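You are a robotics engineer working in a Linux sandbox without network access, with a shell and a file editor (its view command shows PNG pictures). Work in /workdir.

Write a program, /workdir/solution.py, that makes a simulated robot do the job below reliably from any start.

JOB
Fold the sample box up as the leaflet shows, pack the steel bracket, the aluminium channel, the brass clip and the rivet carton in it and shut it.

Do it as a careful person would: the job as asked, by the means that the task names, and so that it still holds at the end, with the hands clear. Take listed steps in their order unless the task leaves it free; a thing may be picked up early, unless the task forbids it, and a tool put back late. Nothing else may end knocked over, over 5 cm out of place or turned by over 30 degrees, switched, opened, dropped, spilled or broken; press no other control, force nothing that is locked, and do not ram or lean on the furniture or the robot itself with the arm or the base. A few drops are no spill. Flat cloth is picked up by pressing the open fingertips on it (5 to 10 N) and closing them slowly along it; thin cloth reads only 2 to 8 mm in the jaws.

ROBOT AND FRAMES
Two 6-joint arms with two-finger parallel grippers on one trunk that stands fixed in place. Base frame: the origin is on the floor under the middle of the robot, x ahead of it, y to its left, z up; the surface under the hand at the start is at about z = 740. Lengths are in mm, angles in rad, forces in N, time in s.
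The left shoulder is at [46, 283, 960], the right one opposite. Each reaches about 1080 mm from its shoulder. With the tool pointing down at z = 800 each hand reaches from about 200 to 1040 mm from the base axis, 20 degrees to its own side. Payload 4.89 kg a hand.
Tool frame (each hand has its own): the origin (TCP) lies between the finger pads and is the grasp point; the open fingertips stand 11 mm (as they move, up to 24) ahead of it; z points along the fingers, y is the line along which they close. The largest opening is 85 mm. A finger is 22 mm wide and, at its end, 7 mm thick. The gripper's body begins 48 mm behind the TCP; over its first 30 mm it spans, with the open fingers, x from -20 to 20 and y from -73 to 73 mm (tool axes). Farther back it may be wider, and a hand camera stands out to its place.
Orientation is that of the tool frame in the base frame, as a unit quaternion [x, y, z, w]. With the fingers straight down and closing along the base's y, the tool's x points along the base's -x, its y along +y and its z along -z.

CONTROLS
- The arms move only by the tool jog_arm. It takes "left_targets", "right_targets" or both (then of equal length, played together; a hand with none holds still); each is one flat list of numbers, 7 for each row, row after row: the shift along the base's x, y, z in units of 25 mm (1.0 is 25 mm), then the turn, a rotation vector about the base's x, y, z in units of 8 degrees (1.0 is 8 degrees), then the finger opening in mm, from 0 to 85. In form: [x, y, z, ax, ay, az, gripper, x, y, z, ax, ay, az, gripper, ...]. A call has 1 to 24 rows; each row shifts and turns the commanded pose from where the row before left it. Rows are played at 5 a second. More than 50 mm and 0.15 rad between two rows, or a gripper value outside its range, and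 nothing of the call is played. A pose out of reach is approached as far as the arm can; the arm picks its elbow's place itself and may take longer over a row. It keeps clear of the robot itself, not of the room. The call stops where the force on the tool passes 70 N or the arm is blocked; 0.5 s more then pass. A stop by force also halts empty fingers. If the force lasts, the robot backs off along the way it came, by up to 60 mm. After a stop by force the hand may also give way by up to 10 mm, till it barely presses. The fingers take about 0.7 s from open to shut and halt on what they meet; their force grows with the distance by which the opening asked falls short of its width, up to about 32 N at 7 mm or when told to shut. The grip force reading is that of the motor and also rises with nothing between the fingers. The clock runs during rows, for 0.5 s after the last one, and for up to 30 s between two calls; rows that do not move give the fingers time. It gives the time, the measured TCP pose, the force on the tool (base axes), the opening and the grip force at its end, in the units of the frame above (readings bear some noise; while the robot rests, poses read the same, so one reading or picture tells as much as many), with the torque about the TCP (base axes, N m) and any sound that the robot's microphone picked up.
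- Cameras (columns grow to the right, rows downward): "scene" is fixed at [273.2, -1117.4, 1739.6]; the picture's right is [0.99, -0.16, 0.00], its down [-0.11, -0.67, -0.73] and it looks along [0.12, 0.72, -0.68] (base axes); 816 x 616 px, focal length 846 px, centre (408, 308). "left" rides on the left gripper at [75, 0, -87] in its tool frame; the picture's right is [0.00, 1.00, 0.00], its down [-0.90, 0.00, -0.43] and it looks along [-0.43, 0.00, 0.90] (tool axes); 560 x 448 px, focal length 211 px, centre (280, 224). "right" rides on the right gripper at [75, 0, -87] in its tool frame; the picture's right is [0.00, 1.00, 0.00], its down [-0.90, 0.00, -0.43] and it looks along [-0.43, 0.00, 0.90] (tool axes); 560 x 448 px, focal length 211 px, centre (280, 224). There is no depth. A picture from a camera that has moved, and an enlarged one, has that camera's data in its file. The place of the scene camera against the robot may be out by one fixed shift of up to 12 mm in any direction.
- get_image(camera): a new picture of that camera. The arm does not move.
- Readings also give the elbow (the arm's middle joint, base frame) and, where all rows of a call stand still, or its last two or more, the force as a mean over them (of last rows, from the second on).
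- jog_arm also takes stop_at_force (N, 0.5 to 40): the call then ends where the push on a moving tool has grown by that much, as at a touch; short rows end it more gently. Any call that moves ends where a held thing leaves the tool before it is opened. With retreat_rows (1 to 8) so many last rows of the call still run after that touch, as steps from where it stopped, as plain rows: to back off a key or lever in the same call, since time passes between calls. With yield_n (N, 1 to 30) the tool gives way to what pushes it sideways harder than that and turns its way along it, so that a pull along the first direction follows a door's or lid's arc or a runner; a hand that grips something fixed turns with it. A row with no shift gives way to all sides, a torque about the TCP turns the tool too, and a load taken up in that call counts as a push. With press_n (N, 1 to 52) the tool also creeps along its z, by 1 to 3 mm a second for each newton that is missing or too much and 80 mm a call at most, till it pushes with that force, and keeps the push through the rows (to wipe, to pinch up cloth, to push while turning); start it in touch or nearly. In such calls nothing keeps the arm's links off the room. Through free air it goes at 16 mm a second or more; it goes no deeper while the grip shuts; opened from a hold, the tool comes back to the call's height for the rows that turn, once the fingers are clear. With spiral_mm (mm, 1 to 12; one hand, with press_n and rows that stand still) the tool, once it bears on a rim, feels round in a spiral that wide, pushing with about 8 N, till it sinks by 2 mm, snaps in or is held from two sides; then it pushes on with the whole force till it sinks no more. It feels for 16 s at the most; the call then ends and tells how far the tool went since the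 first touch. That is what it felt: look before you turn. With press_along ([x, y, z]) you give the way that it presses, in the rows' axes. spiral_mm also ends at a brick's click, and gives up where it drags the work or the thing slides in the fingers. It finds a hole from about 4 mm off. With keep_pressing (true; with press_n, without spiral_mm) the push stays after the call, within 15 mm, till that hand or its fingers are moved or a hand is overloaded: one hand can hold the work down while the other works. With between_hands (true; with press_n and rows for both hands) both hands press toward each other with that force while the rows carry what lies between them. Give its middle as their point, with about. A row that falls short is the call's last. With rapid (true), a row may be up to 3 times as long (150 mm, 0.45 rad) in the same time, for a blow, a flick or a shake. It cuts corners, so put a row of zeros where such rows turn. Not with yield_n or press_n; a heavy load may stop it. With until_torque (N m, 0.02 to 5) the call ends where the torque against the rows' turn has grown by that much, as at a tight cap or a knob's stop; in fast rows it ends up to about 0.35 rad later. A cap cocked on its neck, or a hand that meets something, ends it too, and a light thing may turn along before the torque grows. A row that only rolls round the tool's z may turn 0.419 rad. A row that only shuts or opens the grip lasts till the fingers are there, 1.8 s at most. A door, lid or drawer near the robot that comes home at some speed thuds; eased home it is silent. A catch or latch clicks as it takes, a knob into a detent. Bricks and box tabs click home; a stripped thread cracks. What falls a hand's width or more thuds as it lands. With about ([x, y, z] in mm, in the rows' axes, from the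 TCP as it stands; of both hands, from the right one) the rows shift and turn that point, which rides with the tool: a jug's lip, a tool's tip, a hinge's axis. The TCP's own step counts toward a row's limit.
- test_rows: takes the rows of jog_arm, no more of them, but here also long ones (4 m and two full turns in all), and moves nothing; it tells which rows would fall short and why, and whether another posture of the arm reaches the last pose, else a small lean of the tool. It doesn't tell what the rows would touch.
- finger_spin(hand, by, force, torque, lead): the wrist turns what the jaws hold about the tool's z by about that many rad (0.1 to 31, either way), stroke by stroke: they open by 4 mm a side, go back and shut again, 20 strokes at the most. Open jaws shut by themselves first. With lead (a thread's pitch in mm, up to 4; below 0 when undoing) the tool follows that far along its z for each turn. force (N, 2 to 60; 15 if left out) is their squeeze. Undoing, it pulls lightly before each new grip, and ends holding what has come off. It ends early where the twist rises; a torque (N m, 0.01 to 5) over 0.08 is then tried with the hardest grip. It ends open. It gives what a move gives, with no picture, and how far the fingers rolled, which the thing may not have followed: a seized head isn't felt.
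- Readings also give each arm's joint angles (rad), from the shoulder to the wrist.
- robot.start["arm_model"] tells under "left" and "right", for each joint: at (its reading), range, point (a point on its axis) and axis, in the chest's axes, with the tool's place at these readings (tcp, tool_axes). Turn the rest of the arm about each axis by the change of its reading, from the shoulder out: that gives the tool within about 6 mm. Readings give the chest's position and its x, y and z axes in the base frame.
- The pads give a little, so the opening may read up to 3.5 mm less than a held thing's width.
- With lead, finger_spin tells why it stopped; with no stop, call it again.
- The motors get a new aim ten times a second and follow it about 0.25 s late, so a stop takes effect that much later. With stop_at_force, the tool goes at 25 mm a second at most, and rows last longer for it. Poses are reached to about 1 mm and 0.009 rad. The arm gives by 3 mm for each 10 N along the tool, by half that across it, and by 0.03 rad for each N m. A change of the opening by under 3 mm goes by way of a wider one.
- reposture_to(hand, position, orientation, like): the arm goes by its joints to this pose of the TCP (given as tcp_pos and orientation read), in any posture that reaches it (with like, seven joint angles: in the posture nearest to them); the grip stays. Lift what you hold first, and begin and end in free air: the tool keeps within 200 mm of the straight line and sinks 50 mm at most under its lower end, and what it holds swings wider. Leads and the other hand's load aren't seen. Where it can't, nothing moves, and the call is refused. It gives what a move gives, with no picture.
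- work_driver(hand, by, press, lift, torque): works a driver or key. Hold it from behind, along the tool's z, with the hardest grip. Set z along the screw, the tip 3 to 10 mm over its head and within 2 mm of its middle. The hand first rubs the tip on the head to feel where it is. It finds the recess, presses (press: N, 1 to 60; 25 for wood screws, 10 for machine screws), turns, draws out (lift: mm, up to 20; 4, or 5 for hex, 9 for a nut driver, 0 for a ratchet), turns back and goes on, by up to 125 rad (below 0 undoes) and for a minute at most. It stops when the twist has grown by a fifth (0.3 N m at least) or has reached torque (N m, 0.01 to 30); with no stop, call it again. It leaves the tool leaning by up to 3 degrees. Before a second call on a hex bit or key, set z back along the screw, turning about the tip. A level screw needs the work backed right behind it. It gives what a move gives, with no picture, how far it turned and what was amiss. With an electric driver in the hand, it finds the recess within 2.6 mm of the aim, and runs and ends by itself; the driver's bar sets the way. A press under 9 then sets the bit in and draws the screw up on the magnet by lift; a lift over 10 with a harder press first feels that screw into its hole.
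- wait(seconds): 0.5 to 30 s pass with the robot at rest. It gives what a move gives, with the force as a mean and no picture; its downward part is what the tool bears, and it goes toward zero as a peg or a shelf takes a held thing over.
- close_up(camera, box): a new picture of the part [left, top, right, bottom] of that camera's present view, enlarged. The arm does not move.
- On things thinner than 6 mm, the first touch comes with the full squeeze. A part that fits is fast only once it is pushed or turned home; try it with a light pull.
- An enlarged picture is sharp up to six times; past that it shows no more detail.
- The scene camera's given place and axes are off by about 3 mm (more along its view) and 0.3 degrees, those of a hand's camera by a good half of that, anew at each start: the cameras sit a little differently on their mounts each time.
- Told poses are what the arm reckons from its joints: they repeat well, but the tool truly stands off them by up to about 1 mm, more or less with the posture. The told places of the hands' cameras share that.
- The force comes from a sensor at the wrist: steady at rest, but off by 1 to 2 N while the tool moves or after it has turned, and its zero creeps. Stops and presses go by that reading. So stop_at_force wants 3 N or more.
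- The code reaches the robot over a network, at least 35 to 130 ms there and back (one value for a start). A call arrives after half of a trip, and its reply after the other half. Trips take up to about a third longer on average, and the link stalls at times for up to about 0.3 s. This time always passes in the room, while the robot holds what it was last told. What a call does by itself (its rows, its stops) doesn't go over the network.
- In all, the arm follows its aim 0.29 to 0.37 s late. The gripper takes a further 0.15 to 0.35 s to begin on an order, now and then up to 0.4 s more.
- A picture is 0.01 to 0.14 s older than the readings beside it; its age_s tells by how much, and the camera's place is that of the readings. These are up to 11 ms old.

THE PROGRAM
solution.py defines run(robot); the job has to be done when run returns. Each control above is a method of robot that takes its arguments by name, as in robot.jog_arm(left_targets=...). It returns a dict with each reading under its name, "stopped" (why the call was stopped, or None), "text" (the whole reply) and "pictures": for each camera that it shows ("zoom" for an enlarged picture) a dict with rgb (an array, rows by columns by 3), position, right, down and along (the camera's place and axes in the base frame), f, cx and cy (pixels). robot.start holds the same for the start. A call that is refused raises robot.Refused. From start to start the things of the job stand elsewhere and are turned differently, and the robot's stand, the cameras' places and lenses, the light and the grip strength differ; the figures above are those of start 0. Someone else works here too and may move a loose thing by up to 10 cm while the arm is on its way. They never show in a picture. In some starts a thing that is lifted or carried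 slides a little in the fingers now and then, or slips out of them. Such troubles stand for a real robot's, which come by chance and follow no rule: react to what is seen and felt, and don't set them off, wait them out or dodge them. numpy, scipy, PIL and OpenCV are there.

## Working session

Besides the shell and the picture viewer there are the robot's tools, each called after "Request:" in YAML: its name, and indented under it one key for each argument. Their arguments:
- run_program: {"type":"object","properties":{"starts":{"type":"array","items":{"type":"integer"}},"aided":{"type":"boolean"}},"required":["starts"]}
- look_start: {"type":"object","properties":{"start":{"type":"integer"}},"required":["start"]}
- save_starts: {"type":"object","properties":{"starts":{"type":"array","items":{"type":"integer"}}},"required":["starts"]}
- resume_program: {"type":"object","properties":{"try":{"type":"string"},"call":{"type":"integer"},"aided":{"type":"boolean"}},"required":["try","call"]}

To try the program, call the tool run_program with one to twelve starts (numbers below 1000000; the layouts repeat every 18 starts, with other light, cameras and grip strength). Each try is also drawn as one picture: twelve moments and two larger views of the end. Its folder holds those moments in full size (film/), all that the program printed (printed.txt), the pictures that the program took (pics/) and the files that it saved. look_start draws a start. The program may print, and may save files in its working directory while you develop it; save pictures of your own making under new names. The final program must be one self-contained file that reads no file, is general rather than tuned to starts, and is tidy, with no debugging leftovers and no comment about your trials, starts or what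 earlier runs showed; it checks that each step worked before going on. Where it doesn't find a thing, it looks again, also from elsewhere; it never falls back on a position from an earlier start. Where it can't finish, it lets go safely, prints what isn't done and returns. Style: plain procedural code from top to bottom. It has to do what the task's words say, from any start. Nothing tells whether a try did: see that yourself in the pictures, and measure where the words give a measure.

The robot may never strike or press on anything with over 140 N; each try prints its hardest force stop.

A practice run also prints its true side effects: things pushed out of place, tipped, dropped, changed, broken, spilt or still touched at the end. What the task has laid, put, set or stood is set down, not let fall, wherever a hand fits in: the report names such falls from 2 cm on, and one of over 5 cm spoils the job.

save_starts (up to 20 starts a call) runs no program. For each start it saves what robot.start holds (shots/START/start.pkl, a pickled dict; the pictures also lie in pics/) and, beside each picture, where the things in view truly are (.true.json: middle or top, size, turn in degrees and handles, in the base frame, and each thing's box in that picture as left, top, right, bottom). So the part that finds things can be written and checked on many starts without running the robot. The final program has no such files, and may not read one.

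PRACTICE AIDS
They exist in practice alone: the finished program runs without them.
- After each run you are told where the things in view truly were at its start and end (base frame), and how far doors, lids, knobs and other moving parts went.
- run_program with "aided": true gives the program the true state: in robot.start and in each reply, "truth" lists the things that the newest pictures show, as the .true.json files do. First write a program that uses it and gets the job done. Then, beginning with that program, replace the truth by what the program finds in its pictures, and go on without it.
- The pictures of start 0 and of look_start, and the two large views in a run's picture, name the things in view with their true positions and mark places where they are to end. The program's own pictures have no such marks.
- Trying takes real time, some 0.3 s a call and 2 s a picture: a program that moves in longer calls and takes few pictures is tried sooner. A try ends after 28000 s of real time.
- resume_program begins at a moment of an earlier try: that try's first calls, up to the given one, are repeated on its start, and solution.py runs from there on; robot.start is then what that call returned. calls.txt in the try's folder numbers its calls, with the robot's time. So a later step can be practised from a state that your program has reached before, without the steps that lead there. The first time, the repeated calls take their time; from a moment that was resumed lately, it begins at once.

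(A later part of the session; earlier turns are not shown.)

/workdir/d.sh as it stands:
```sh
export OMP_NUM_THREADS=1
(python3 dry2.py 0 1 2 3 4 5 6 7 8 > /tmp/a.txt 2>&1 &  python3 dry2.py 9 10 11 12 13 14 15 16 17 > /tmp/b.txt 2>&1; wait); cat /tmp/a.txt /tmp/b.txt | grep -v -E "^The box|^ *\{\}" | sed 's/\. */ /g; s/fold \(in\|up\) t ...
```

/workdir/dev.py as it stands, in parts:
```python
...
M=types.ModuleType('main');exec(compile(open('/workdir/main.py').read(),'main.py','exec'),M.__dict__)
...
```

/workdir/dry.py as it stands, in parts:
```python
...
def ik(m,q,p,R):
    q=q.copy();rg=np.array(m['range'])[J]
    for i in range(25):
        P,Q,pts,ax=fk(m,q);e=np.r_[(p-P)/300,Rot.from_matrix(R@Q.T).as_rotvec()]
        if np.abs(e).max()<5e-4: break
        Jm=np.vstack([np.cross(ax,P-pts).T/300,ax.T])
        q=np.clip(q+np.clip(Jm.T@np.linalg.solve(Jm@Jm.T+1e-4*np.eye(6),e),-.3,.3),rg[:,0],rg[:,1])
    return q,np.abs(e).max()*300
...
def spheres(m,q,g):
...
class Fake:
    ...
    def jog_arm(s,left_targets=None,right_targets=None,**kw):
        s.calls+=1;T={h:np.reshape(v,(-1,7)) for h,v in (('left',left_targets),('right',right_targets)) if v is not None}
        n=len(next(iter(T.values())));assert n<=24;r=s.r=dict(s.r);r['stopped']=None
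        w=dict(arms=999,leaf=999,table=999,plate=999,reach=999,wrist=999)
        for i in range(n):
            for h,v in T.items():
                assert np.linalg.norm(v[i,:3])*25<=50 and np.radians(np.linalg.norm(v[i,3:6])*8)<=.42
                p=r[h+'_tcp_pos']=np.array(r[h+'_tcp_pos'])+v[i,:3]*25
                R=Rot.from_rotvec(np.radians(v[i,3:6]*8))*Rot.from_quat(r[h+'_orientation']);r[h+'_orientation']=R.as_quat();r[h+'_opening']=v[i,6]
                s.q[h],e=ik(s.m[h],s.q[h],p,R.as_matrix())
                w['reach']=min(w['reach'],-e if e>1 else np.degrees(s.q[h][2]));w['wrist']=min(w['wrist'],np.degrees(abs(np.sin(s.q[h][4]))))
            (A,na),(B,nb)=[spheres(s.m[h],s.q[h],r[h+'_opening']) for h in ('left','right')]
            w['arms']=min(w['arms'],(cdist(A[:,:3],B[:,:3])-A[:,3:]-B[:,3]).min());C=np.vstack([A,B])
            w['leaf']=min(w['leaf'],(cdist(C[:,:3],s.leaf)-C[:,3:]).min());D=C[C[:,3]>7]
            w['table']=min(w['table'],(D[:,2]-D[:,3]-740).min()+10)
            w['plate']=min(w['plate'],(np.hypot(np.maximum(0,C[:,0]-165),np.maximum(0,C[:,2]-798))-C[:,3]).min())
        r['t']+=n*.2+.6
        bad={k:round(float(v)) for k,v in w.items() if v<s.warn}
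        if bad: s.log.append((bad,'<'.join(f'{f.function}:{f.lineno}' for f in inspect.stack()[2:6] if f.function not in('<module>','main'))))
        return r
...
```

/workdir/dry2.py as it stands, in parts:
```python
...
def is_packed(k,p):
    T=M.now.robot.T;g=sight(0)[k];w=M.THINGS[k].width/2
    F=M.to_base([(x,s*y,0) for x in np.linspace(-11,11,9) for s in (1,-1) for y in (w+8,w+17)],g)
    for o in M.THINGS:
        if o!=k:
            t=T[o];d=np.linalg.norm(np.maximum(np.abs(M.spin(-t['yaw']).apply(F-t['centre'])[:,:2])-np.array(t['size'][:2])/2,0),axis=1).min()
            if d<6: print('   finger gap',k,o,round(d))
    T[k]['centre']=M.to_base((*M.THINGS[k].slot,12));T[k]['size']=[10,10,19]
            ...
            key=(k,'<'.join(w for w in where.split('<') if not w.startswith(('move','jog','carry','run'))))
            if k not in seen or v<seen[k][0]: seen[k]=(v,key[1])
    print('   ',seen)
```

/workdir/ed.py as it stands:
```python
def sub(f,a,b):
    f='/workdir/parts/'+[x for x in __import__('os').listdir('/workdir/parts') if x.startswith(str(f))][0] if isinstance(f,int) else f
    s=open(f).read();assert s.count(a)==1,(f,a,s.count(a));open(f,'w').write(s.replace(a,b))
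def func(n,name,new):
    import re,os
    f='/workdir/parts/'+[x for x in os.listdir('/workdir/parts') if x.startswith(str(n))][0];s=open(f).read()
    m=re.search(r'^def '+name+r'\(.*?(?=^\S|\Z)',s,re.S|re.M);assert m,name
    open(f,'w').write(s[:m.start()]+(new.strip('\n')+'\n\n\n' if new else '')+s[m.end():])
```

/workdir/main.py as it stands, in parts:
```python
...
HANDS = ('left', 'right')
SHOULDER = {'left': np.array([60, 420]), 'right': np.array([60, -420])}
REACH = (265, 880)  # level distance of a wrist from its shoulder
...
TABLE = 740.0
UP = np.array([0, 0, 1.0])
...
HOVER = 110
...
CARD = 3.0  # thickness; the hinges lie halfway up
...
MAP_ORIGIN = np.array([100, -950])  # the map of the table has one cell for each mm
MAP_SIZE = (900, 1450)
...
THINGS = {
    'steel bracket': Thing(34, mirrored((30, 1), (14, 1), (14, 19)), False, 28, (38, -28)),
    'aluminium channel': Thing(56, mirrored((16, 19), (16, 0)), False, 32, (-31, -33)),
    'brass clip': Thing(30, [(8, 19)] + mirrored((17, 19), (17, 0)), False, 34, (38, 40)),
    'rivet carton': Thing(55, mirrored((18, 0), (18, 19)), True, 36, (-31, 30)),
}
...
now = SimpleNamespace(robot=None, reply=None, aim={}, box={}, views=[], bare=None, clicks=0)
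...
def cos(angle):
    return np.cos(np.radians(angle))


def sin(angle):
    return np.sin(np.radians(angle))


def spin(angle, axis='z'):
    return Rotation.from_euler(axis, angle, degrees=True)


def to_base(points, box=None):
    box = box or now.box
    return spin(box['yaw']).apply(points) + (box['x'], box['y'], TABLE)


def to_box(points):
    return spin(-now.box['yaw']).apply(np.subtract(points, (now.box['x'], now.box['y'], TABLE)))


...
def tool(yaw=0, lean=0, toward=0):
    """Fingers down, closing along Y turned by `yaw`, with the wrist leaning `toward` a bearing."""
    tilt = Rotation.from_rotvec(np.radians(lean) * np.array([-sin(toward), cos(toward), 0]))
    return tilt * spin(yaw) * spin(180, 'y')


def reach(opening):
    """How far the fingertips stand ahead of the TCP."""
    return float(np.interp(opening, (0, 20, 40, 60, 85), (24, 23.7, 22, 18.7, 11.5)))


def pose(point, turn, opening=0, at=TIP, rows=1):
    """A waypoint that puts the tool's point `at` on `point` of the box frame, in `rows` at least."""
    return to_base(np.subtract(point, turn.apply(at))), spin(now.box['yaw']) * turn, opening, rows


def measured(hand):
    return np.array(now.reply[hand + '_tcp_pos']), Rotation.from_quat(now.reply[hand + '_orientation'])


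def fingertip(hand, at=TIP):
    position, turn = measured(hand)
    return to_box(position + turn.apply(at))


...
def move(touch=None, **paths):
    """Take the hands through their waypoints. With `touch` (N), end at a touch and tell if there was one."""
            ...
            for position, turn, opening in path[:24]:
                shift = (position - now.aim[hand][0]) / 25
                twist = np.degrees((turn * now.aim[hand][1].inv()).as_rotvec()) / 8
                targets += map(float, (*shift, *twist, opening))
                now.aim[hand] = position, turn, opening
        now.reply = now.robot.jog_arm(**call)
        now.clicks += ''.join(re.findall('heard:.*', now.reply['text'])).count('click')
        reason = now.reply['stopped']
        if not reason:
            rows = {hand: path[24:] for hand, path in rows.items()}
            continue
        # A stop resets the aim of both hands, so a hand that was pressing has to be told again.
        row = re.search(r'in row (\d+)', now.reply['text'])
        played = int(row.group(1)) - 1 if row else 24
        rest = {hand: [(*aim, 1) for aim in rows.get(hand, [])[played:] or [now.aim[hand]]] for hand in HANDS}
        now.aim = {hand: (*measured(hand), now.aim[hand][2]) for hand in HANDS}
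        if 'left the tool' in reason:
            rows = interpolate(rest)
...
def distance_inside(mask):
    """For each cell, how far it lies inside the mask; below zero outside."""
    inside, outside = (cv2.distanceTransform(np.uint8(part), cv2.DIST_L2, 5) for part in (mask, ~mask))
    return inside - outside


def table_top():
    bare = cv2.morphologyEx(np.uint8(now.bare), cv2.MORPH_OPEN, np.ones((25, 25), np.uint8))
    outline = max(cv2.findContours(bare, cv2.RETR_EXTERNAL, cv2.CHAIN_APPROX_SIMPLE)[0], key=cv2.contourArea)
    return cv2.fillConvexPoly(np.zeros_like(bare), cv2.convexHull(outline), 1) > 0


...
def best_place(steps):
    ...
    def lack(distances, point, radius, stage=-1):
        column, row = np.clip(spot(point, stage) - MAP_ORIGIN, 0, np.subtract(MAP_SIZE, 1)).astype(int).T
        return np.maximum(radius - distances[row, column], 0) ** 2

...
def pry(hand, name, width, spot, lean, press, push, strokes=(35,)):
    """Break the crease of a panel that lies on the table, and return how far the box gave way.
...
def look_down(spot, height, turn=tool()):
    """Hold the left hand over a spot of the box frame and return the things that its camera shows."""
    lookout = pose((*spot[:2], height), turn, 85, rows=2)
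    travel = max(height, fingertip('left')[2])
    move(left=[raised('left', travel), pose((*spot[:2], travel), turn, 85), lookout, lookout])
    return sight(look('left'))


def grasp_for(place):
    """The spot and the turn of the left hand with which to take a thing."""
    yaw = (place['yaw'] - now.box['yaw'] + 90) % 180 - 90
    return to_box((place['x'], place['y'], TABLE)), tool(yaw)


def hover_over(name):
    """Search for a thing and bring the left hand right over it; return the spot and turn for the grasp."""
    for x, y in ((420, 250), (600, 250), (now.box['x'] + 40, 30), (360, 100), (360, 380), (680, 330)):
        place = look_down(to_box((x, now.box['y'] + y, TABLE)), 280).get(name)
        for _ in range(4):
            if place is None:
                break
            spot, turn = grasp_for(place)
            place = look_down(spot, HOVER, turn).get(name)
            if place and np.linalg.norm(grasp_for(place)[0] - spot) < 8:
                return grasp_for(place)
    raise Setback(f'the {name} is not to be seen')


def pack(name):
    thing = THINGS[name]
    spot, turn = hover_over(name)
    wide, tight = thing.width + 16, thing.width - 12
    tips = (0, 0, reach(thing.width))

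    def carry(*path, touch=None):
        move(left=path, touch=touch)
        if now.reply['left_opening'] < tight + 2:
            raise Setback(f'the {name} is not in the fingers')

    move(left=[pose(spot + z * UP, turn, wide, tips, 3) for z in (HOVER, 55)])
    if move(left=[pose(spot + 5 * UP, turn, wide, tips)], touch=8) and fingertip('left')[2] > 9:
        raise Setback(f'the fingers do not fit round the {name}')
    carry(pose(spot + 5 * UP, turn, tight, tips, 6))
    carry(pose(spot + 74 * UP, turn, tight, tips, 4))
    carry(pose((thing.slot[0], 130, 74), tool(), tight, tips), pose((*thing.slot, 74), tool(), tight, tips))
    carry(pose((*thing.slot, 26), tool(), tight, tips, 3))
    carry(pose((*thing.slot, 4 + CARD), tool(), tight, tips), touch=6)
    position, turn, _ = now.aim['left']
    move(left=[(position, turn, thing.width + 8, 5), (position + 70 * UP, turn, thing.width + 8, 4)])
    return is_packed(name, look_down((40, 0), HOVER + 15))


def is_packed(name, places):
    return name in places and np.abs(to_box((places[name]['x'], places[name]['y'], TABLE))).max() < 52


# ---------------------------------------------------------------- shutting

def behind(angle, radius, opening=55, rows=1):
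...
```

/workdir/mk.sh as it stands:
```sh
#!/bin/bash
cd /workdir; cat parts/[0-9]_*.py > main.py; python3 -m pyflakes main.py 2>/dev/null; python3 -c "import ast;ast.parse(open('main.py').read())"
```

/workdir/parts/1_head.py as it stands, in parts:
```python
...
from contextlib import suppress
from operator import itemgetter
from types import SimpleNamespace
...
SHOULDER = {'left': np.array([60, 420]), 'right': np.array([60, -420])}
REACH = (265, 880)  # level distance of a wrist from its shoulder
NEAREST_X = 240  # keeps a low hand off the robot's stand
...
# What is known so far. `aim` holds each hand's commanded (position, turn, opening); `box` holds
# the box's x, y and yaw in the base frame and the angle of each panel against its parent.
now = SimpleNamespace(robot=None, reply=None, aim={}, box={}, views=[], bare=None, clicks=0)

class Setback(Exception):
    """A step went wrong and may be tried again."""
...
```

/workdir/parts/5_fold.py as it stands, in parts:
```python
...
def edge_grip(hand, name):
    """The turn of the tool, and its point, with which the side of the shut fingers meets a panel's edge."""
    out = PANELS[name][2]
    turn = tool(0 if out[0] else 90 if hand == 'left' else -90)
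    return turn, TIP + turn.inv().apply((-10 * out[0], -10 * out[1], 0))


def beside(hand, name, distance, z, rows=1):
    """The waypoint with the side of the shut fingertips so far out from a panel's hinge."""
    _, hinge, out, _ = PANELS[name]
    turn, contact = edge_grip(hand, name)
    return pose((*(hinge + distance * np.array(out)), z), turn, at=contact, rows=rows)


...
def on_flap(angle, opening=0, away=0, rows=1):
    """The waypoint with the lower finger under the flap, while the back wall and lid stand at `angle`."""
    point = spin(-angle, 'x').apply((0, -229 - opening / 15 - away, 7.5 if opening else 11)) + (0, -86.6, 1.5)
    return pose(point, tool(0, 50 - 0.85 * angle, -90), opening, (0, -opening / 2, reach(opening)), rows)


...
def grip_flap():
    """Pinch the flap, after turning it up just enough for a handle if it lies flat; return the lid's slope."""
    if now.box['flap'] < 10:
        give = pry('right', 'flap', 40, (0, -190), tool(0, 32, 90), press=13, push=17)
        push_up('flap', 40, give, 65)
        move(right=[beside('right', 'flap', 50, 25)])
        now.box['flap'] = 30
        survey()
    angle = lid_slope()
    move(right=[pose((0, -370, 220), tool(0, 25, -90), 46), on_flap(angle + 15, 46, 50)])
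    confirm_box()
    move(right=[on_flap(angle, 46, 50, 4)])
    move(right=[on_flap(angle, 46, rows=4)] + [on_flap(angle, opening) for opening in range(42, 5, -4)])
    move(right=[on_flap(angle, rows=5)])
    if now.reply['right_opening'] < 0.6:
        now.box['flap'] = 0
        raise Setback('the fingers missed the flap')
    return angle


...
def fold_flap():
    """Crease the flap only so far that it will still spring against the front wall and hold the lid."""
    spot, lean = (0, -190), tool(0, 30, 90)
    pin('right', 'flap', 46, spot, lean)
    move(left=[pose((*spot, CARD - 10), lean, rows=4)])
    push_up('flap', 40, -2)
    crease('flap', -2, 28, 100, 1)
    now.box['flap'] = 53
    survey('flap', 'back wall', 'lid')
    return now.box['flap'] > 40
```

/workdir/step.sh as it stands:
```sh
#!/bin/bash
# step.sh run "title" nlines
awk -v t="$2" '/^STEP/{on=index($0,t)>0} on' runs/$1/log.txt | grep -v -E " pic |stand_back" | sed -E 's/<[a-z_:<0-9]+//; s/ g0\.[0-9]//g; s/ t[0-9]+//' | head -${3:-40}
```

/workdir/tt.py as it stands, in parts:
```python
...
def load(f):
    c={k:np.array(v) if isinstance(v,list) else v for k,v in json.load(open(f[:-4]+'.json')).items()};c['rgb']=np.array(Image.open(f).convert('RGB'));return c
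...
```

```bash
cd /workdir; grep -n "no table" main.py; for s in 18 19 20 30; do echo == $s; grep -E "PLAN|SURVEY|^[0-9]+ t[0-9]+ (pry:542|slide_box|grip_flap|release_flap)|SAY" runs/045_start$s/log.txt | sed -E 's/<[a-z_:<0-9]+//; s/ t[0-9]+//' | cut -c1-130 | head -19; done; ./step.sh 045_start19 "near side" 8
```

```text
544:        raise Setback('no table under the fingers')
== 18
SURVEY 4 box(459,-191,2.4) err(-0.5,-1.4,0.4) tilt0 
SURVEY 7 box(459,-191,2.3) err(-1.0,-0.9,0.3) tilt0 
PLAN (411.0,-230.9,9.0)
22 grip_flap:687 r(-1.0,-358.1,25.4) e(-1.0,-0.1,0.4) F(0.1,0.1,-0.5) g0.0
SURVEY 25 box(460,-189,2.3) err(-1.0,-1.4,0.3) tilt0 
26 grip_flap:691 r(-0.9,-336.6,93.5) e(-0.9,0.3,0.2) F(-1.4,5.4,-0.7) g46.4
29 grip_flap:693 r(0.0,-351.7,24.0) e(0.0,-0.2,-0.7) F(-1.5,5.6,-0.9) g46.4
30 grip_flap:694 r(-0.0,-313.8,11.1) e(0.1,0.2,-0.2) F(-1.4,5.7,-0.8) g6.0
31 grip_flap:695 r(-0.5,-314.0,14.4) e(-0.4,1.4,1.7) F(-2.7,8.5,5.1) g4.0
32 slide_box:480 r(-0.0,-314.4,16.4) e(-0.1,0.9,1.7) F(0.6,8.6,6.3) g3.6
33 release_flap:704 r(-0.6,-346.0,40.4) e(-0.6,-0.0,0.0) F(-0.4,6.2,-1.2) g24.0
34 release_flap:705 r(-0.9,-345.4,219.9) e(-0.9,0.6,-0.1) F(-1.0,6.5,-1.0) g24.0
SURVEY 37 box(414,-228,8.6) err(-0.0,-1.4,0.6) tilt0 
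SURVEY 57 box(413,-229,8.6) err(-0.2,-1.4,0.6) tilt0 
SAY Setback while trying to fold up the near side: no table under the fingers
SURVEY 66 box(413,-229,8.6) err(0.3,-1.4,0.6) tilt0 
SAY Setback while trying to fold up the near side: no table under the fingers
SURVEY 75 box(413,-229,8.6) err(0.3,-1.4,0.6) tilt0 
SAY Setback while trying to fold up the near side: no table under the fingers
== 19
SURVEY 4 box(351,-285,-6.2) err(0.3,-0.9,-0.2) tilt0 
SURVEY 7 box(350,-284,-6.1) err(-0.6,-0.4,-0.1) tilt0 
SURVEY 27 box(349,-284,-6.2) err(-0.6,-0.4,-0.2) tilt0 
PLAN (397.4,-264.4,-9.0)
SAY Setback while trying to fold up the near side: no table under the fingers
SURVEY 36 box(350,-285,-6.4) err(0.2,-0.9,-0.4) tilt0 
PLAN (398.2,-264.9,-9.0)
SAY Setback while trying to fold up the near side: no table under the fingers
SURVEY 45 box(350,-285,-6.4) err(0.2,-0.9,-0.4) tilt0 
PLAN (398.2,-264.9,-9.0)
SAY Setback while trying to fold up the near side: no table under the fingers
SURVEY 54 box(350,-285,-6.4) err(-0.3,-1.4,-0.4) tilt0 
PLAN (397.7,-265.4,-9.0)
SAY Setback while trying to fold up the near side: no table under the fingers
SURVEY 63 box(350,-285,-6.4) err(0.2,-0.9,-0.4) tilt0 
SAY Stopped: could not fold up the near side. Not done: fold up the near side, fold in the far front ear, fold in the near front e
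== 20
SURVEY 4 box(390,-233,16.7) err(1.9,0.1,-0.3) tilt0 
SURVEY 7 box(389,-232,16.9) err(1.1,0.6,-0.1) tilt0 
PLAN (389.1,-232.4,0.0)
21 grip_flap:687 r(-0.3,-357.5,25.6) e(-0.3,0.5,0.6) F(-0.3,0.1,-0.6) g0.0
SURVEY 24 box(390,-232,16.9) err(1.6,0.6,-0.1) tilt0 
25 grip_flap:691 r(-0.4,-336.5,93.8) e(-0.4,0.6,0.5) F(3.5,3.9,2.1) g46.3
28 grip_flap:693 r(-0.6,-350.6,24.7) e(-0.6,1.0,-0.0) F(3.7,4.0,3.3) g46.3
29 grip_flap:694 r(-0.5,-313.1,10.9) e(-0.5,0.9,-0.4) F(4.0,4.1,3.2) g7.3
30 grip_flap:695 r(-0.3,-313.3,14.9) e(-0.3,2.0,2.1) F(4.6,7.4,12.2) g3.6
31 slide_box:480 r(-0.7,-314.8,16.3) e(-0.7,0.6,1.6) F(4.3,3.7,7.0) g3.1
32 release_flap:704 r(-0.9,-345.3,40.9) e(-0.9,0.7,0.5) F(2.0,4.6,3.6) g23.9
33 release_flap:705 r(-1.1,-345.6,219.9) e(-1.1,0.5,0.0) F(2.7,4.1,2.8) g23.9
SURVEY 36 box(390,-230,-0.1) err(0.7,0.6,-0.2) tilt0 
SURVEY 56 box(389,-231,-0.3) err(1.2,0.6,-0.3) tilt0 
SAY Setback while trying to fold up the near side: no table under the fingers
SURVEY 65 box(391,-232,-0.4) err(1.7,0.1,-0.4) tilt0 
SAY Setback while trying to fold up the near side: no table under the fingers
SURVEY 74 box(391,-232,-0.4) err(1.7,0.1,-0.4) tilt0 
SAY Setback while trying to fold up the near side: no table under the fingers
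== 30
SURVEY 4 box(494,-88,-26.5) err(-2.2,-1.9,0.5) tilt0 
SURVEY 7 box(495,-87,-26.5) err(-1.2,-1.4,0.5) tilt0 
PLAN (482.8,-137.4,0.0)
22 grip_flap:687 r(-1.3,-357.0,24.7) e(-1.4,1.0,-0.3) F(-0.4,0.5,-0.2) g0.0
SURVEY 25 box(499,-86,-26.8) err(-2.0,-0.9,0.2) tilt0 
26 grip_flap:691 r(-1.3,-351.9,154.1) e(-1.5,-12.9,62.1) F(-0.4,-2.6,-0.7) g46.0
29 grip_flap:693 r(-1.5,-352.0,154.0) e(-1.6,5.5,134.4) F(-0.2,-2.5,-0.4) g46.0
30 grip_flap:694 r(-1.6,-314.5,140.5) e(-1.6,5.3,134.3) F(-0.1,-2.3,-1.0) g6.5
31 grip_flap:695 r(-1.5,-316.2,141.5) e(-1.6,5.2,134.1) F(-0.0,-2.1,-0.8) g0.0
SAY Setback while trying to fold up the far side: the fingers missed the flap
SURVEY 34 box(499,-86,-26.8) err(-2.0,-0.9,0.2) tilt0 flap:0/32
PLAN (481.0,-135.9,0.0)
SAY Setback while trying to fold up the far side: no table under the fingers
SURVEY 43 box(499,-86,-26.8) err(-2.0,-0.9,0.2) tilt0 flap:0/32
PLAN (481.0,-135.9,0.0)
SAY Setback while trying to fold up the far side: no table under the fingers
SURVEY 52 box(499,-86,-26.8) err(-2.0,-0.9,0.2) tilt0 flap:0/32
PLAN (481.0,-135.9,0.0)
SAY Setback while trying to fold up the far side: no table under the fingers
STEP 27 fold up the near side
PLAN (397.4,-264.4,-9.0)
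28 pin:522 l(5.8,-147.6,180.8) e(5.8,40.9,67.2) F(0.4,0.2,-2.3) r(5.9,-334.9,181.6) e(6.1,19.1,67.1) F(3.2,-0.8,2.8)
   ! left hand out of reach, approached as far as the arm can: row 11 (row 11: the arm would meet the other arm; short by 17.0 mm and 0.035 rad) | right hand out of reach, approached as far as the arm can: row 11 (row 11: the arm would meet the other arm; short by 10.0 mm and 0.122 rad)
31 pin:525 l(5.8,-147.5,180.7) e(5.8,41.0,176.6) F(0.6,-0.0,-2.3)
   ! left hand out of reach, approached as far as the arm can: row 1 (row 1: the arm would meet the other arm; short by 34.0 mm and 0.0 rad)
32 pin:526 r(6.1,-334.6,181.6) e(6.2,19.5,174.6) F(3.0,-0.4,2.8)
   ! right hand out of reach, approached as far as the arm can: row 1 (row 1: the arm would meet the other arm; short by 27.0 mm and 0.0 rad)
```

```bash
cd /workdir && for s in 18 20 30; do echo == $s; grep -B2 -A1 "out of reach" runs/045_start$s/log.txt | grep -v " pic " | sed -E 's/ t[0-9]+//; s/out of reach, approached as far as the arm can//g' | cut -c1-330 | head -9; done; grep -c "out of reach" runs/0[34]*/log.txt | grep -v ":0"; grep -l "meet the other" runs/*/printed.txt; sed -n 370,381p main.py; sed -n 517,527p main.py
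```

```text
== 18
61 pin:525<pry:542<fold_side:599 l(49.9,-0.5,6.6) e(-0.1,-0.4,1.6) F(0.4,2.7,6.7) g0.0
62 pin:526<pry:542<fold_side:599 r(-145.3,0.2,22.2) e(0.7,0.2,15.2) F(0.2,-0.2,0.1) g0.0
   ! right hand : row 4 (row 4: the arm would meet the robot's body; short by 16.0 mm and 0.0 rad)
63 pry:543<fold_side:599 r(-145.3,0.1,22.2) e(0.7,0.1,26.2) F(-0.0,-0.3,0.2) g0.0
== 20
60 pin:525<pry:542<fold_side:599 l(50.0,-0.6,6.4) e(-0.1,-0.5,1.4) F(-0.8,0.2,4.4) g0.0
61 pin:526<pry:542<fold_side:599 r(-146.6,-0.1,35.7) e(-0.5,-0.1,28.7) F(0.3,0.5,0.2) g0.0
   ! right hand : row 4 (row 4: the arm would meet the robot's body; short by 27.0 mm and 0.0 rad)
62 pry:543<fold_side:599 r(-146.5,-0.1,35.7) e(-0.4,-0.1,39.7) F(-0.0,0.2,-0.1) g0.0
== 30
SURVEY 25 box(499,-86,-26.8) err(-2.0,-0.9,0.2) tilt0 
26 grip_flap:691<slide_box:474<make_room:489 r(-1.3,-351.9,154.1) e(-1.5,-12.9,62.1) F(-0.4,-2.6,-0.7) g46.0
   ! right hand : row 6 (row 6: the arm would meet the robot's body; short by 19.0 mm and 0.035 rad)
29 grip_flap:693<slide_box:474<make_room:489 r(-1.5,-352.0,154.0) e(-1.6,5.5,134.4) F(-0.2,-2.5,-0.4) g46.0
   ! right hand : row 1 (row 1: the arm would meet the robot's body; short by 19.0 mm and 0.052 rad)
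30 grip_flap:694<slide_box:474<make_room:489 r(-1.6,-314.5,140.5) e(-1.6,5.3,134.3) F(-0.1,-2.3,-1.0) g6.5
runs/045_start18/log.txt:1
runs/045_start19/log.txt:3
runs/045_start20/log.txt:1
runs/045_start30/log.txt:2
    return {name: place for overlap, place, name in sorted(found, key=itemgetter(0)) if overlap > 660}


def stand_back(height=250):
    """Lift both hands clear and take them to where their cameras overlook the box."""
    paths = {}
    for hand, y in zip(HANDS, (120, -230)):
        lookout = pose((40, y, height), tool(), 85, at=(0, 0, 0), rows=2)
        paths[hand] = [raised(hand, rows=3), lookout, lookout]
    move(**paths)



def pin(hand, name, width, spot, lean):
    """Bring a hand over a panel's edge and lay the other hand's fingertips on `spot` of the parent panel."""
    holder, top = other(hand), folded(PANELS[name][0], (*spot, CARD))
    hover = HOVER + 1.5 * top[2]
    move(**{hand: [beside(hand, name, width + 6, z) for z in (hover + 60, hover)],
            holder: [pose((*top[:2], z), lean) for z in (hover + 60, hover)]})
    confirm_box()
    move(**{holder: [pose(top + 10 * UP, lean), pose((*spot, 5), lean, rows=1 + int(top[2] / 8))]})
    move(**{hand: [beside(hand, name, width + 6, 7, rows=4)]})
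```

```bash
cd /workdir && cat > solution.py <<'E'
import sys; sys.path.insert(0,'/workdir')
from dev import *
def run(robot):
    n=M.now;n.robot,n.reply=robot,robot.start;n.aim={h:(*M.measured(h),85) for h in M.HANDS};n.box=dict(x=0,y=0,yaw=0)
    M.move(left=[M.pose((520,330,330),M.tool())],right=[M.pose((520,-400,330),M.tool())])
    out=[]
    def test(tag,**paths):
        call={}
        for h,p in paths.items():
            a=n.aim[h];v=[]
            for w in p: v+=[*((w[0]-a[0])/25),*(np.degrees((w[1]*a[1].inv()).as_rotvec())/8),0];a=w
            call[h+'_targets']=list(map(float,v))
        r=robot.test_rows(**call);out.append((tag,{h:[(w[0],w[1].as_quat()) for w in p] for h,p in paths.items()},r['text']));return r
    for h,s in (('right',-1),('left',1)):
        for o in ((0,0,0),(90*s,0,0),(0,35,90*s),(0,58,90*s),(0,35,-90*s)):
            for z in (0,60,170,280):
                for b in ((-35,0,35,60) if h=='right' else (-60,-30)):
                    R=M.tool(*o);w=R.apply([0,0,-266]);u=np.array([M.cos(b),M.sin(b)])
                    r=test((h,o,z,b),**{h:[M.pose((*(M.SHOULDER[h]+L*u-w[:2]),z),R) for L in range(440,200,-10)]})
    print({k:v for k,v in r.items()})
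    g=np.random.default_rng(0)
    for i in range(120):
        x,y=g.uniform(300,620),g.uniform(-480,100)
        L=M.tool(*[(0,0,0),(90,0,0),(0,35,90),(0,35,110),(0,35,70)][g.integers(5)]);R=M.tool(*[(0,0,0),(-90,0,0),(0,35,-90),(0,12,90)][g.integers(4)])
        zl=g.uniform(0,250);zr=np.clip(zl+g.normal()*60,0,250);dx=g.uniform(-150,150)
        test('arms',left=[M.pose((x,y+d/2,zl),L) for d in range(400,-80,-20)],right=[M.pose((max(330,x+dx),y-d/2,zr),R) for d in range(400,-80,-20)])
    pickle.dump(out,open('tests.pkl','wb'))
E
```

```text
(no output)
```

Request:
run_program:
  starts: [4]
  aided: true

```text
start 4: the program ran to its end; ended at 13 s after 241 calls; force stops 0; side effects: none; picture: runs/046_start4/film.png
truly, at the start (base frame, mm): sample box middle [586.0, -156.0, 741.0], turned -168.0 degrees; steel bracket middle [487.0, 96.0, 749.0], turned 105.0 degrees; sample box inside top [586.0, -158.0, 743.0], turned -168.0 degrees; aluminium channel middle [681.0, 129.0, 749.0], turned 128.0 degrees; brass clip middle [433.0, 11.0, 749.0], turned -133.0 degrees; rivet carton middle [563.0, 172.0, 749.0], turned -105.0 degrees; sample box back wall middle [609.0, -265.0, 741.0], turned to -0.0 degrees (shut 90.0, open 0.0); sample box left back ear middle [712.0, -243.0, 741.0], turned to 0.0 degrees (shut 90.0, open 0.0); sample box lid middle [630.0, -368.0, 741.0], turned to 0.0 degrees (shut 90.0, open 0.0); sample box right back ear middle [505.0, -286.0, 741.0], turned to 0.0 degrees (shut 90.0, open 0.0); sample box left lid wing middle [725.0, -352.0, 741.0], turned to 0.0 degrees (shut 90.0, open 0.0); sample box left side middle [689.0, -135.0, 741.0], turned to 0.0 degrees (shut 90.0, open 0.0); sample box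 right lid wing middle [537.0, -391.0, 741.0], turned to 0.0 degrees (shut 90.0, open 0.0); sample box right side middle [483.0, -178.0, 741.0], turned to 0.0 degrees (shut 90.0, open 0.0); sample box lid flap middle [651.0, -467.0, 741.0], turned to 0.0 degrees (shut 90.0, open 0.0); sample box front wall middle [563.0, -48.0, 741.0], turned to -0.0 degrees (shut 90.0, open 0.0)
truly, at the end (base frame, mm): sample box middle [586.0, -156.0, 741.0], turned -168.0 degrees; steel bracket middle [487.0, 96.0, 749.0], turned 105.0 degrees; sample box inside top [586.0, -158.0, 743.0], turned -168.0 degrees; aluminium channel middle [681.0, 129.0, 749.0], turned 128.0 degrees; brass clip middle [433.0, 11.0, 749.0], turned -133.0 degrees; rivet carton middle [563.0, 172.0, 749.0], turned -105.0 degrees; sample box right lid wing middle [537.0, -391.0, 741.0], turned to 0.0 degrees (shut 90.0, open 0.0); sample box lid middle [630.0, -368.0, 741.0], turned to 0.0 degrees (shut 90.0, open 0.0); sample box right back ear middle [505.0, -286.0, 741.0], turned to 0.0 degrees (shut 90.0, open 0.0); sample box lid flap middle [651.0, -467.0, 741.0], turned to 0.0 degrees (shut 90.0, open 0.0); sample box back wall middle [609.0, -265.0, 741.0], turned to -0.0 degrees (shut 90.0, open 0.0); sample box left lid wing middle [725.0, -352.0, 741.0], turned to 0.0 degrees (shut 90.0, open 0.0); sample box right side middle [483.0, -178.0, 741.0], turned to 0.0 degrees (shut 90.0, open 0.0); sample box left back ear middle [712.0, -243.0, 741.0], turned to 0.0 degrees (shut 90.0, open 0.0)
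truly, parts that move: sample box back wall turns from 90 (shut) to 0 (open) degrees: -0 at the start, -0 to -0 on the way, -0 at the end; sample box left back ear turns from 90 (shut) to 0 (open) degrees: 0 at the start, 0 to 0 on the way, 0 at the end; sample box lid turns from 90 (shut) to 0 (open) degrees: 0 at the start, 0 to 0 on the way, 0 at the end; sample box right back ear turns from 90 (shut) to 0 (open) degrees: 0 at the start, 0 to 0 on the way, 0 at the end; sample box left lid wing turns from 90 (shut) to 0 (open) degrees: 0 at the start, 0 to 0 on the way, 0 at the end; sample box left side turns from 90 (shut) to 0 (open) degrees: 0 at the start, 0 to 0 on the way, 0 at the end; sample box right lid wing turns from 90 (shut) to 0 (open) degrees: 0 at the start, 0 to 0 on the way, 0 at the end; sample box right side turns from 90 (shut) to 0 (open) degrees: 0 at the start, 0 to 0 on the way, 0 at the end
 'sample box', 'centre': [586.0, -156.0, 741.0], 'size': [163.0, 173.0, 3.0], 'yaw': -168.0, 'tilt': 0, 'foot_top_z': [740.0, 743.0]}, {'name': 'steel bracket', 'centre': [487.0, 96.0, 749.0], 'size': [60.0, 34.0, 19.0], 'yaw': 105.0, 'tilt': 0, 'foot_top_z': [740.0, 759.0]}, {'name': 'sample box inside', 'top': [586.0, -158.0, 743.0], 'size': [136.0, 136.0], 'yaw': -168.0}, {'name': 'aluminium channel', 'centre': [681.0, 129.0, 749.0], 'size': [32.0, 56.0, 19.0], 'yaw': 128.0, 'tilt': 0, 'foot_top_z': [740.0, 759.0]}, {'name': 'brass clip', 'centre': [433.0, 11.0, 749.0], 'size': [34.0, 30.0, 19.0], 'yaw': -133.0, 'tilt': 0, 'foot_top_z': [740.0, 759.0]}, {'name': 'rivet carton', 'centre': [563.0, 172.0, 749.0], 'size': [55.0, 36.0, 19.0], 'yaw': -105.0, 'tilt': 0, 'foot_top_z': [740.0, 759.0]}, {'name': 'sample box right lid wing', 'centre': [537.0, -391.0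, 741.0], 'handles': [[526.0, -404.0, 741.0]], 'moves': 'turns', 'axis': [-0.2, 0.98, 0.0], 'pivot': [555.0, -384.0, 741.0], 'now': 0.0, 'shut_open': [90.0, 0.0]}, {'name': 'sample box lid', 'centre': [630.0, -368.0, 741.0], 'moves': 'turns', 'axis': [-0.98, -0.2, 0.0], 'pivot': [614.0, -288.0, 741.0], 'now': 0.0, 'shut_open': [90.0, 0.0]}, {'name': 'sample box right back ear', 'centre': [505.0, -286.0, 741.0], 'handles': [[514.0, -305.0, 741.0]], 'moves': 'turns', 'axis': [-0.98, -0.2, 0.0], 'pivot': [499.0, -260.0, 741.0], 'now': 0.0, 'shut_open': [90.0, 0.0]}, {'name': 'sample box lid flap', 'centre': [651.0, -467.0, 741.0], 'handles': [[654.0, -479.0, 741.0]], 'moves': 'turns', 'axis': [-0.98, -0.2, 0.0], 'pivot': [647.0, -448.0, 741.0], 'now': 0.0, 'shut_open': [90.0, 0.0]}, {'name': 'sample box back wall', 'centre': [609.0, -265.0, 741.0], 'moves': 'turns', 'axis': [-0.98, -0.2, 0.0], 'pivot': [604.0, -241.0, 741.0], 'now': -0.0, 'shut_open': [90.0, 0.0]}, {'name': 'sample box left lid wing', 'centre': [725.0, -352.0, 741.0], 'handles': [[740.0, -359.0, 741.0]], 'moves': 'turns', 'axis': [0.2, -0.98, 0.0], 'pivot': [706.0, -352.0, 741.0], 'now': 0.0, 'shut_open': [90.0, 0.0]}, {'name': 'sample box right side', 'centre': [483.0, -178.0, 741.0], 'moves': 'turns', 'axis': [-0.2, 0.98, 0.0], 'pivot': [506.0, -173.0, 741.0], 'now': 0.0, 'shut_open': [90.0, 0.0]}, {'name': 'sample box left back ear', 'centre': [712.0, -243.0, 741.0], 'handles': [[707.0, -265.0, 741.0]], 'moves': 'turns', 'axis': [-0.98, -0.2, 0.0], 'pivot': [707.0, -216.0, 741.0], 'now': 0.0, 'shut_open': [90.0, 0.0]}], 'pictures': {}}
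```

```bash
cd /workdir && python3 - <<'E'
import pickle
D=pickle.load(open('runs/046_start4/tests.pkl','rb'))
for i in (2,6,125): print(D[i][0],D[i][2][:700],'\n')
E
```

```text
('right', (0, 0, 0), 0, 35) right hand would fall short: row 18, 19, 20, 21, 22, 23, 24 (row 18: the arm would meet the robot's body; short by 5.0 mm and 0.0 rad; another posture of the arm reaches the last pose) 

('right', (0, 0, 0), 60, 35) right hand would fall short: row 21, 22, 23, 24 (row 21: the arm would meet the robot's body; short by 10.0 mm and 0.0 rad; no clear posture reaches the last pose from here; it does with the tool turned by [-0.262, 0.0, 0.0] rad about the base axes) 

arms every row is in reach 
```

```bash
cd /workdir && cat > cal.py <<'E'
import pickle,re
from dry import *
D=pickle.load(open('runs/046_start4/tests.pkl','rb'));F=Fake(4);tab={}
for tag,P,text in D:
    m=re.search(r'\(row (\d+): ([^;]*); short by ([\d.]+) mm',text)
    if tag!='arms':
        tab.setdefault(tag[:3],[]).append(f"{450-10*int(m[1])+float(m[3]):.0f}{'b' if 'body' in m[2] else '('+m[2][-14:]+')'}" if m else '-')
last=None
for k,v in tab.items():
    if k[:2]!=last: print();print(k[:2],end=' ');last=k[:2]
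    print(f'z{k[2]}:',*v,end=' | ')
print()
hit=[];free=[]
for tag,P,text in D:
    if tag!='arms': continue
    m=re.findall(r'\(row (\d+): ([^;]*); short by ([\d.]+) mm',text);m=min(m,key=lambda x:int(x[0])) if m else None
    q=dict(F.q);cl=[]
    for i in range(int(m[0]) if m else 24):
        S=[]
        for h in q:
            q[h],e=ik(F.m[h],q[h],P[h][i][0],Rot.from_quat(P[h][i][1]).as_matrix());A,na=spheres(F.m[h],q[h],0);S.append(A[A[:,3]>7])
        A,B=S;d=cdist(A[:,:3],B[:,:3])-A[:,3:]-B[:,3];a,b=np.unravel_index(d.argmin(),d.shape);cl.append((round(d.min()),f'{a}r{A[a,3]:.0f}-{b}r{B[b,3]:.0f}'))
    if m and 'other' in m[1] and len(cl)>1: hit.append((cl[-2][0],*cl[-1]))
    elif not m: free.append(min(cl))
print(sorted(hit));print(sorted(free)[:12])
E
python3 cal.py
```

```text
('right', (0, 0, 0)) z0: 275b 275b 275b 275b | z60: 250b 250b 250b 250b | z170: - - - - | z280: - - - - | 
('right', (-90, 0, 0)) z0: 274b 275b 274b 286b | z60: 249b 250b 250b 250b | z170: - - - - | z280: - - - - | 
('right', (0, 35, -90)) z0: 265b 278b 285b 275b | z60: 244b 253b 273b 280b | z170: 255b 238b - - | z280: 234b - - - | 
('right', (0, 58, -90)) z0: 247b 265b 291b 421b | z60: 246b 260b 280b 270b | z170: 280b 255b 263b 264b | z280: 257b - - - | 
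('right', (0, 35, 90)) z0: 270b 275b 282b 278b | z60: 270b 279b 271b 258b | z170: 229b 222b - 226b | z280: - - - - | 
('left', (0, 0, 0)) z0: 275b 275b | z60: 250b 250b | z170: - - | z280: - - | 
('left', (90, 0, 0)) z0: 288b 275b | z60: 250b 250b | z170: - - | z280: - - | 
('left', (0, 35, 90)) z0: 275b 286b | z60: 280b 273b | z170: - - | z280: - - | 
('left', (0, 58, 90)) z0: 421b 293b | z60: 270b 285b | z170: 264b 259b | z280: - - | 
('left', (0, 35, -90)) z0: 278b 285b | z60: 258b 273b | z170: 226b - | z280: - - | 
[(-50, -48, '50r40-55r18'), (-47, -38, '50r40-81r25'), (-42, -44, '77r19-50r40'), (-39, -52, '50r40-52r18'), (-31, -34, '50r40-62r25'), (-29, -42, '75r18-49r40'), (-27, -30, '50r40-50r40'), (-25, -25, '50r40-62r25'), (-25, -22, '62r25-50r40'), (-24, -35, '50r40-64r10'), (-20, -24, '81r25-50r40'), (-18, -28, '50r40-50r40'), (-15, -19, '75r18-54r18'), (-14, -22, '81r25-75r18'), (-7, -16, '75r18-48r40'), (-3, -9, '49r40-39r43'), (-2, -13, '46r40-62r25'), (0, -13, '62r25-38r43'), (1, -12, '42r43-62r25'), (8, -10, '43r43-41r43'), (9, -9, '46r40-40r43'), (10, 0, '44r40-41r43'), (11, -4, '43r43-75r18'), (13, -5, '44r40-39r43'), (14, -1, '46r40-56r18')]
[(-83, '43r43-43r43'), (-82, '40r43-43r43'), (-80, '46r40-43r43'), (-79, '39r43-44r40'), (-78, '41r43-42r43'), (-77, '44r40-38r43'), (-77, '50r40-37r43'), (-76, '49r40-50r40'), (-75, '43r43-39r43'), (-74, '42r43-46r40'), (-73, '43r43-50r40'), (-71, '42r43-45r40')]
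```

```bash
cd /workdir && python3 - <<'E'
from ed import *
sub('dry.py',"w['arms']=min(w['arms'],(cdist(A[:,:3],B[:,:3])-A[:,3:]-B[:,3]).min());","d=cdist(A[:,:3],B[:,:3])-A[:,3:]-B[:,3];w['hands']=min(w['hands'],d[na:,nb:].min()+10);d[na:,nb:]=999;w['arms']=min(w['arms'],d.min()-12);")
sub('dry.py',"w=dict(arms=999,","w=dict(hands=999,self=999,arms=999,")
sub('dry.py',"                w['reach']=","""                W=p-R.apply([0,0,242]);tz=(p+R.apply([0,0,24]))[2]-740;d=W[:2]-(60,420 if h=='left' else -420);lean=W[2]-p[2]<228
                w['self']=min(w['self'],6+np.linalg.norm(d)-np.interp(tz,[0,60,170,280],[288,280,265,235] if lean else [288 if abs(d[1])>1.2*d[0] and abs(R.apply([1,0,0])[1])>.5 else 275,250,205,200]))
                w['reach']=""")
sub('dry2.py',"if k not in seen or v<seen[k][0]: seen[k]=(v,key[1])","seen[k+' '+key[1]]=min(v,seen.get(k+' '+key[1],99))")
sub(1,"REACH = (265, 880)","REACH = (292, 880)")
sub(1,"clicks=0)","clicks=0, handle=0)")
sub(1,"against its parent.\n","against its parent;\n# `handle` is the X at which the flap is taken.\n")
sub(2,'''        if not reason:
''','''        if 'out of reach' in now.reply['text']:
            short = max(np.linalg.norm(measured(hand)[0] - now.aim[hand][0]) for hand in rows)
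            now.aim = {hand: (*measured(hand), now.aim[hand][2]) for hand in HANDS}
            raise Setback(f'a hand fell short by {short:.0f} mm')
        if not reason:
''')
sub(5,'''    turn, contact = edge_grip(hand, name)
    return pose((*(hinge + distance * np.array(out)), z), turn, at=contact, rows=rows)''','''    turn, contact = edge_grip(hand, name)
    x, y = hinge + distance * np.array(out)
    return pose((now.handle if name == 'flap' else x, y, z), turn, at=contact, rows=rows)''')
sub(5,"7.5 if opening else 11)) + (0, -86.6, 1.5)","7.5 if opening else 11)) + (now.handle, -86.6, 1.5)")
sub(5,'''    if now.box['flap'] < 10:
        give = pry('right', 'flap', 40, (0, -190)''','''    cramped = np.linalg.norm(to_base((0, -450, 0))[:2] - SHOULDER['right']) < REACH[0] + 10
    now.handle = 48 if cramped else 0
    if now.box['flap'] < 10:
        give = pry('right', 'flap', 40, (now.handle, -190)''')
sub(5,"pose((0, -370, 220), tool(0, 25, -90), 46)","pose((now.handle, -370, 220), tool(0, 25, -90), 46)")
sub(5,"spot, lean = (0, -190), tool(0, 30, 90)","spot, lean = (now.handle, -190), tool(0, 30, 90)")
func(6,'grasp_for','''
def grasp_for(place):
    """The spot and the turn of the left hand with which to take a thing."""
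    yaw = (place['yaw'] - now.box['yaw'] + 90) % 180 - 90
    return to_box((place['x'], place['y'], TABLE)), tool(yaw)


def lean_for(spot, turn):
    """The least pitch and roll of a grasp that keep the wrist in reach and the hand off anything big."""
    big = cv2.morphologyEx(np.uint8(table_top() & ~now.bare), cv2.MORPH_OPEN, np.ones((81, 81), np.uint8))
    room = distance_inside(big == 0)

    def cost(lean):
        leaning = turn * spin(lean[0], 'y') * spin(lean[1], 'x')
        wrist, *cameras = to_base(spot + leaning.apply([(0, 0, -266), (100, 0, -122), (-100, 0, -122)]))[:, :2]
        stretch = np.linalg.norm(wrist - SHOULDER['left'])
        crowding = np.maximum(25 - lookup(room, cameras), 0).sum()
        return (lean[0] / 10) ** 2 + (lean[1] / 4) ** 2 + max(REACH[0] + 5 - stretch, stretch - REACH[1], 0) + crowding / 6

    return min(product(range(-20, 21, 2), repeat=2), key=cost)
''')
sub(1,"from operator","from itertools import product\nfrom operator")
sub(4,'''        column, row = np.clip(spot(point, stage) - MAP_ORIGIN, 0, np.subtract(MAP_SIZE, 1)).astype(int).T
        return np.maximum(radius - distances[row, column], 0) ** 2''','''        return np.maximum(radius - lookup(distances, spot(point, stage)), 0) ** 2''')
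sub(4,'''def table_top():''','''def lookup(layer, points):
    """What a layer of the map holds at points (x, y) of the base frame."""
    column, row = np.clip(points - MAP_ORIGIN, 0, np.subtract(MAP_SIZE, 1)).astype(int).T
    return layer[row, column]


def table_top():''')
func(6,'pack','''
def pack(name):
    """Take a thing and carry it in over the front wall, so that it passes over nothing that is packed."""
    thing = THINGS[name]
    spot, turn = hover_over(name)
    pitch, roll = lean_for(spot, turn)
    taking, placing = turn * spin(pitch, 'y') * spin(roll, 'x'), tool() * spin(pitch, 'y')
    wide, tight = thing.width + 16, thing.width - 12
    low = 5 + 11 * sin(abs(pitch)) + 25 * sin(abs(roll))

    def over(point, z, turn, opening, rows=1):
        return pose((*point[:2], z), turn, opening, (0, 0, reach(thing.width)), rows)

    def carry(*path, touch=None):
        move(left=path, touch=touch)
        if now.reply['left_opening'] < tight + 2:
            raise Setback(f'the {name} is not in the fingers')

    move(left=[over(spot, HOVER, taking, wide, 3), over(spot, 55, taking, wide, 3)])
    if move(left=[over(spot, low, taking, wide)], touch=8) and fingertip('left')[2] > low + 4:
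        raise Setback(f'the fingers do not fit round the {name}')
    carry(over(spot, low, taking, tight, 6))
    carry(over(spot, low + 68, taking, tight, 4))
    carry(over((thing.slot[0], min(spot[1], 130)), low + 68, placing, tight), over(thing.slot, low + 68, placing, tight))
    carry(over(thing.slot, low + 21, placing, tight, 3))
    carry(over(thing.slot, low + CARD - 1, placing, tight), touch=6)
    position, turn, _ = now.aim['left']
    move(left=[(position, turn, thing.width + 8, 5), (position + 70 * UP, turn, thing.width + 8, 4)])
    return is_packed(name, look_down((40, 0), HOVER + 15))
''')
sub(6,"(thing.slot[0], min(spot[1], 130))","(thing.slot[0], 130)")
E
./mk.sh; time bash d.sh
```

```text
0 edge 221 268
   move [ 460 -190 2 ] -> [ 406 -210 0 ]  far side
   move [ 406 -210 0 ] -> [ 466 -200 6 ]  near back ear
1 edge 169 223
   move [ 351 -284 -6 ] -> [ 399 -244 -12 ]  near side
   move [ 399 -244 -12 ] -> [ 357 -294 0 ]  far front ear
   move [ 357 -294 0 ] -> [ 381 -294 -6 ]  near front ear
   move [ 381 -294 -6 ] -> [ 429 -154 -12 ]  near back ear
   move [ 429 -154 -12 ] -> [ 411 -284 12 ]  near wing
    {'arms pin:534<pry:554<grip_flap:699': -10, 'arms pin:537<pry:554<grip_flap:699': -3, 'arms stand_back:385<survey:401<grip_flap:703': -11, 'leaf pin:537<pry:554<fold_side:611': 9, 'leaf pin:538<pry:554<fold_side:611': 9, 'leaf pry:555<fold_side:611': 9, 'leaf pry:558<fold_side:611': 4, 'leaf pry:565<fold_side:611': 4, 'leaf pry:580<fold_side:611': 4, 'leaf pry:581<fold_side:611': 4, 'leaf pry:582<fold_side:611': 4, 'leaf push_up:593<fold_side:612': 4, 'leaf push_up:594<fold_side:612': 4, 'leaf crease:603<fold_side:613': 4, 'leaf crease:605<fold_side:613': 4, 'leaf crease:606<fold_side:613': 4, 'arms fold_ear:634': 6, 'arms fold_ear:636': 6, 'arms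 fold_ear:637': 7, 'self fold_ear:637': 8, 'leaf pry:558<fold_wing:742': 10, 'leaf pry:565<fold_wing:742': 10, 'leaf pry:580<fold_wing:742': 10, 'leaf pry:581<fold_wing:742': 10, 'leaf pry:582<fold_wing:742': 10, 'leaf push_up:593<fold_wing:743': 10, 'leaf push_up:594<fold_wing:743': 10, 'leaf crease:603<fold_wing:744': 10, 'leaf crease:605<fold_wing:744': 10, 'leaf crease:606<fold_wing:744': 10}
2 edge 244 276
   move [ 388 -233 17 ] -> [ 394 -273 0 ]  far side
   move [ 394 -273 0 ] -> [ 424 -243 -6 ]  near side
   move [ 424 -243 -6 ] -> [ 412 -293 12 ]  far front ear
   move [ 412 -293 12 ] -> [ 424 -283 9 ]  near front ear
   move [ 424 -283 9 ] -> [ 478 -253 9 ]  near back ear
   move [ 478 -253 9 ] -> [ 460 -263 3 ]  far wing
   move [ 460 -263 3 ] -> [ 460 -253 6 ]  near wing
3 edge 279 224
   move [ 493 -188 -23 ] -> [ 493 -188 0 ]  far side
4 edge 375 273
   move [ 586 -156 12 ] -> [ 586 -156 0 ]  far wing
5 edge 330 273
   move [ 511 -214 -6 ] -> [ 493 -174 -3 ]  far wing
6 edge 337 178
   move [ 519 -273 -7 ] -> [ 489 -233 6 ]  near wing
7 edge 286 176
   move [ 507 -268 25 ] -> [ 507 -278 -6 ]  far side
   move [ 507 -278 -6 ] -> [ 453 -258 6 ]  near wing
8 edge 243 317
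   move [442 -80 -1 ] -> [442 -30 -3 ]  far wing
9 edge 290 268
   move [ 430 -210 33 ] -> [ 460 -200 6 ]  far side
   move [ 460 -200 6 ] -> [ 472 -210 3 ]  near front ear
10 edge 242 371
   move [458 -70 -1 ] -> [446 -80 6 ]  far side
11 edge 175 327
   move [ 360 -126 -1 ] -> [ 390 -106 -3 ]  near side
   move [ 390 -106 -3 ] -> [444 -76 6 ]  near wing
    {'self fold_ear:637': 9}
12 edge 329 327
   move [496 -86 -27 ] -> [ 478 -136 0 ]  far side
   move [ 478 -136 0 ] -> [ 496 -136 -3 ]  near side
    {'self grip_flap:708<slide_box:485<make_room:500': 5, 'self grip_flap:709<slide_box:485<make_room:500': 5, 'self slide_box:491<make_room:500': 6}
13 edge 185 326
   move [ 434 -122 2 ] -> [ 452 -122 3 ]  near front ear
   move [ 452 -122 3 ] -> [ 470 -152 3 ]  far wing
14 edge 284 224
   move [ 424 -263 -19 ] -> [ 478 -233 3 ]  far side
15 edge 385 270
   move [ 503 -185 16 ] -> [ 551 -205 6 ]  far side
   move [ 551 -205 6 ] -> [ 569 -175 3 ]  near back ear
16 edge 275 221
   move [ 421 -242 -5 ] -> [ 475 -222 3 ]  near side
17 edge 279 282
real	2m38.863s
user	5m7.651s
sys	0m1.014s
```

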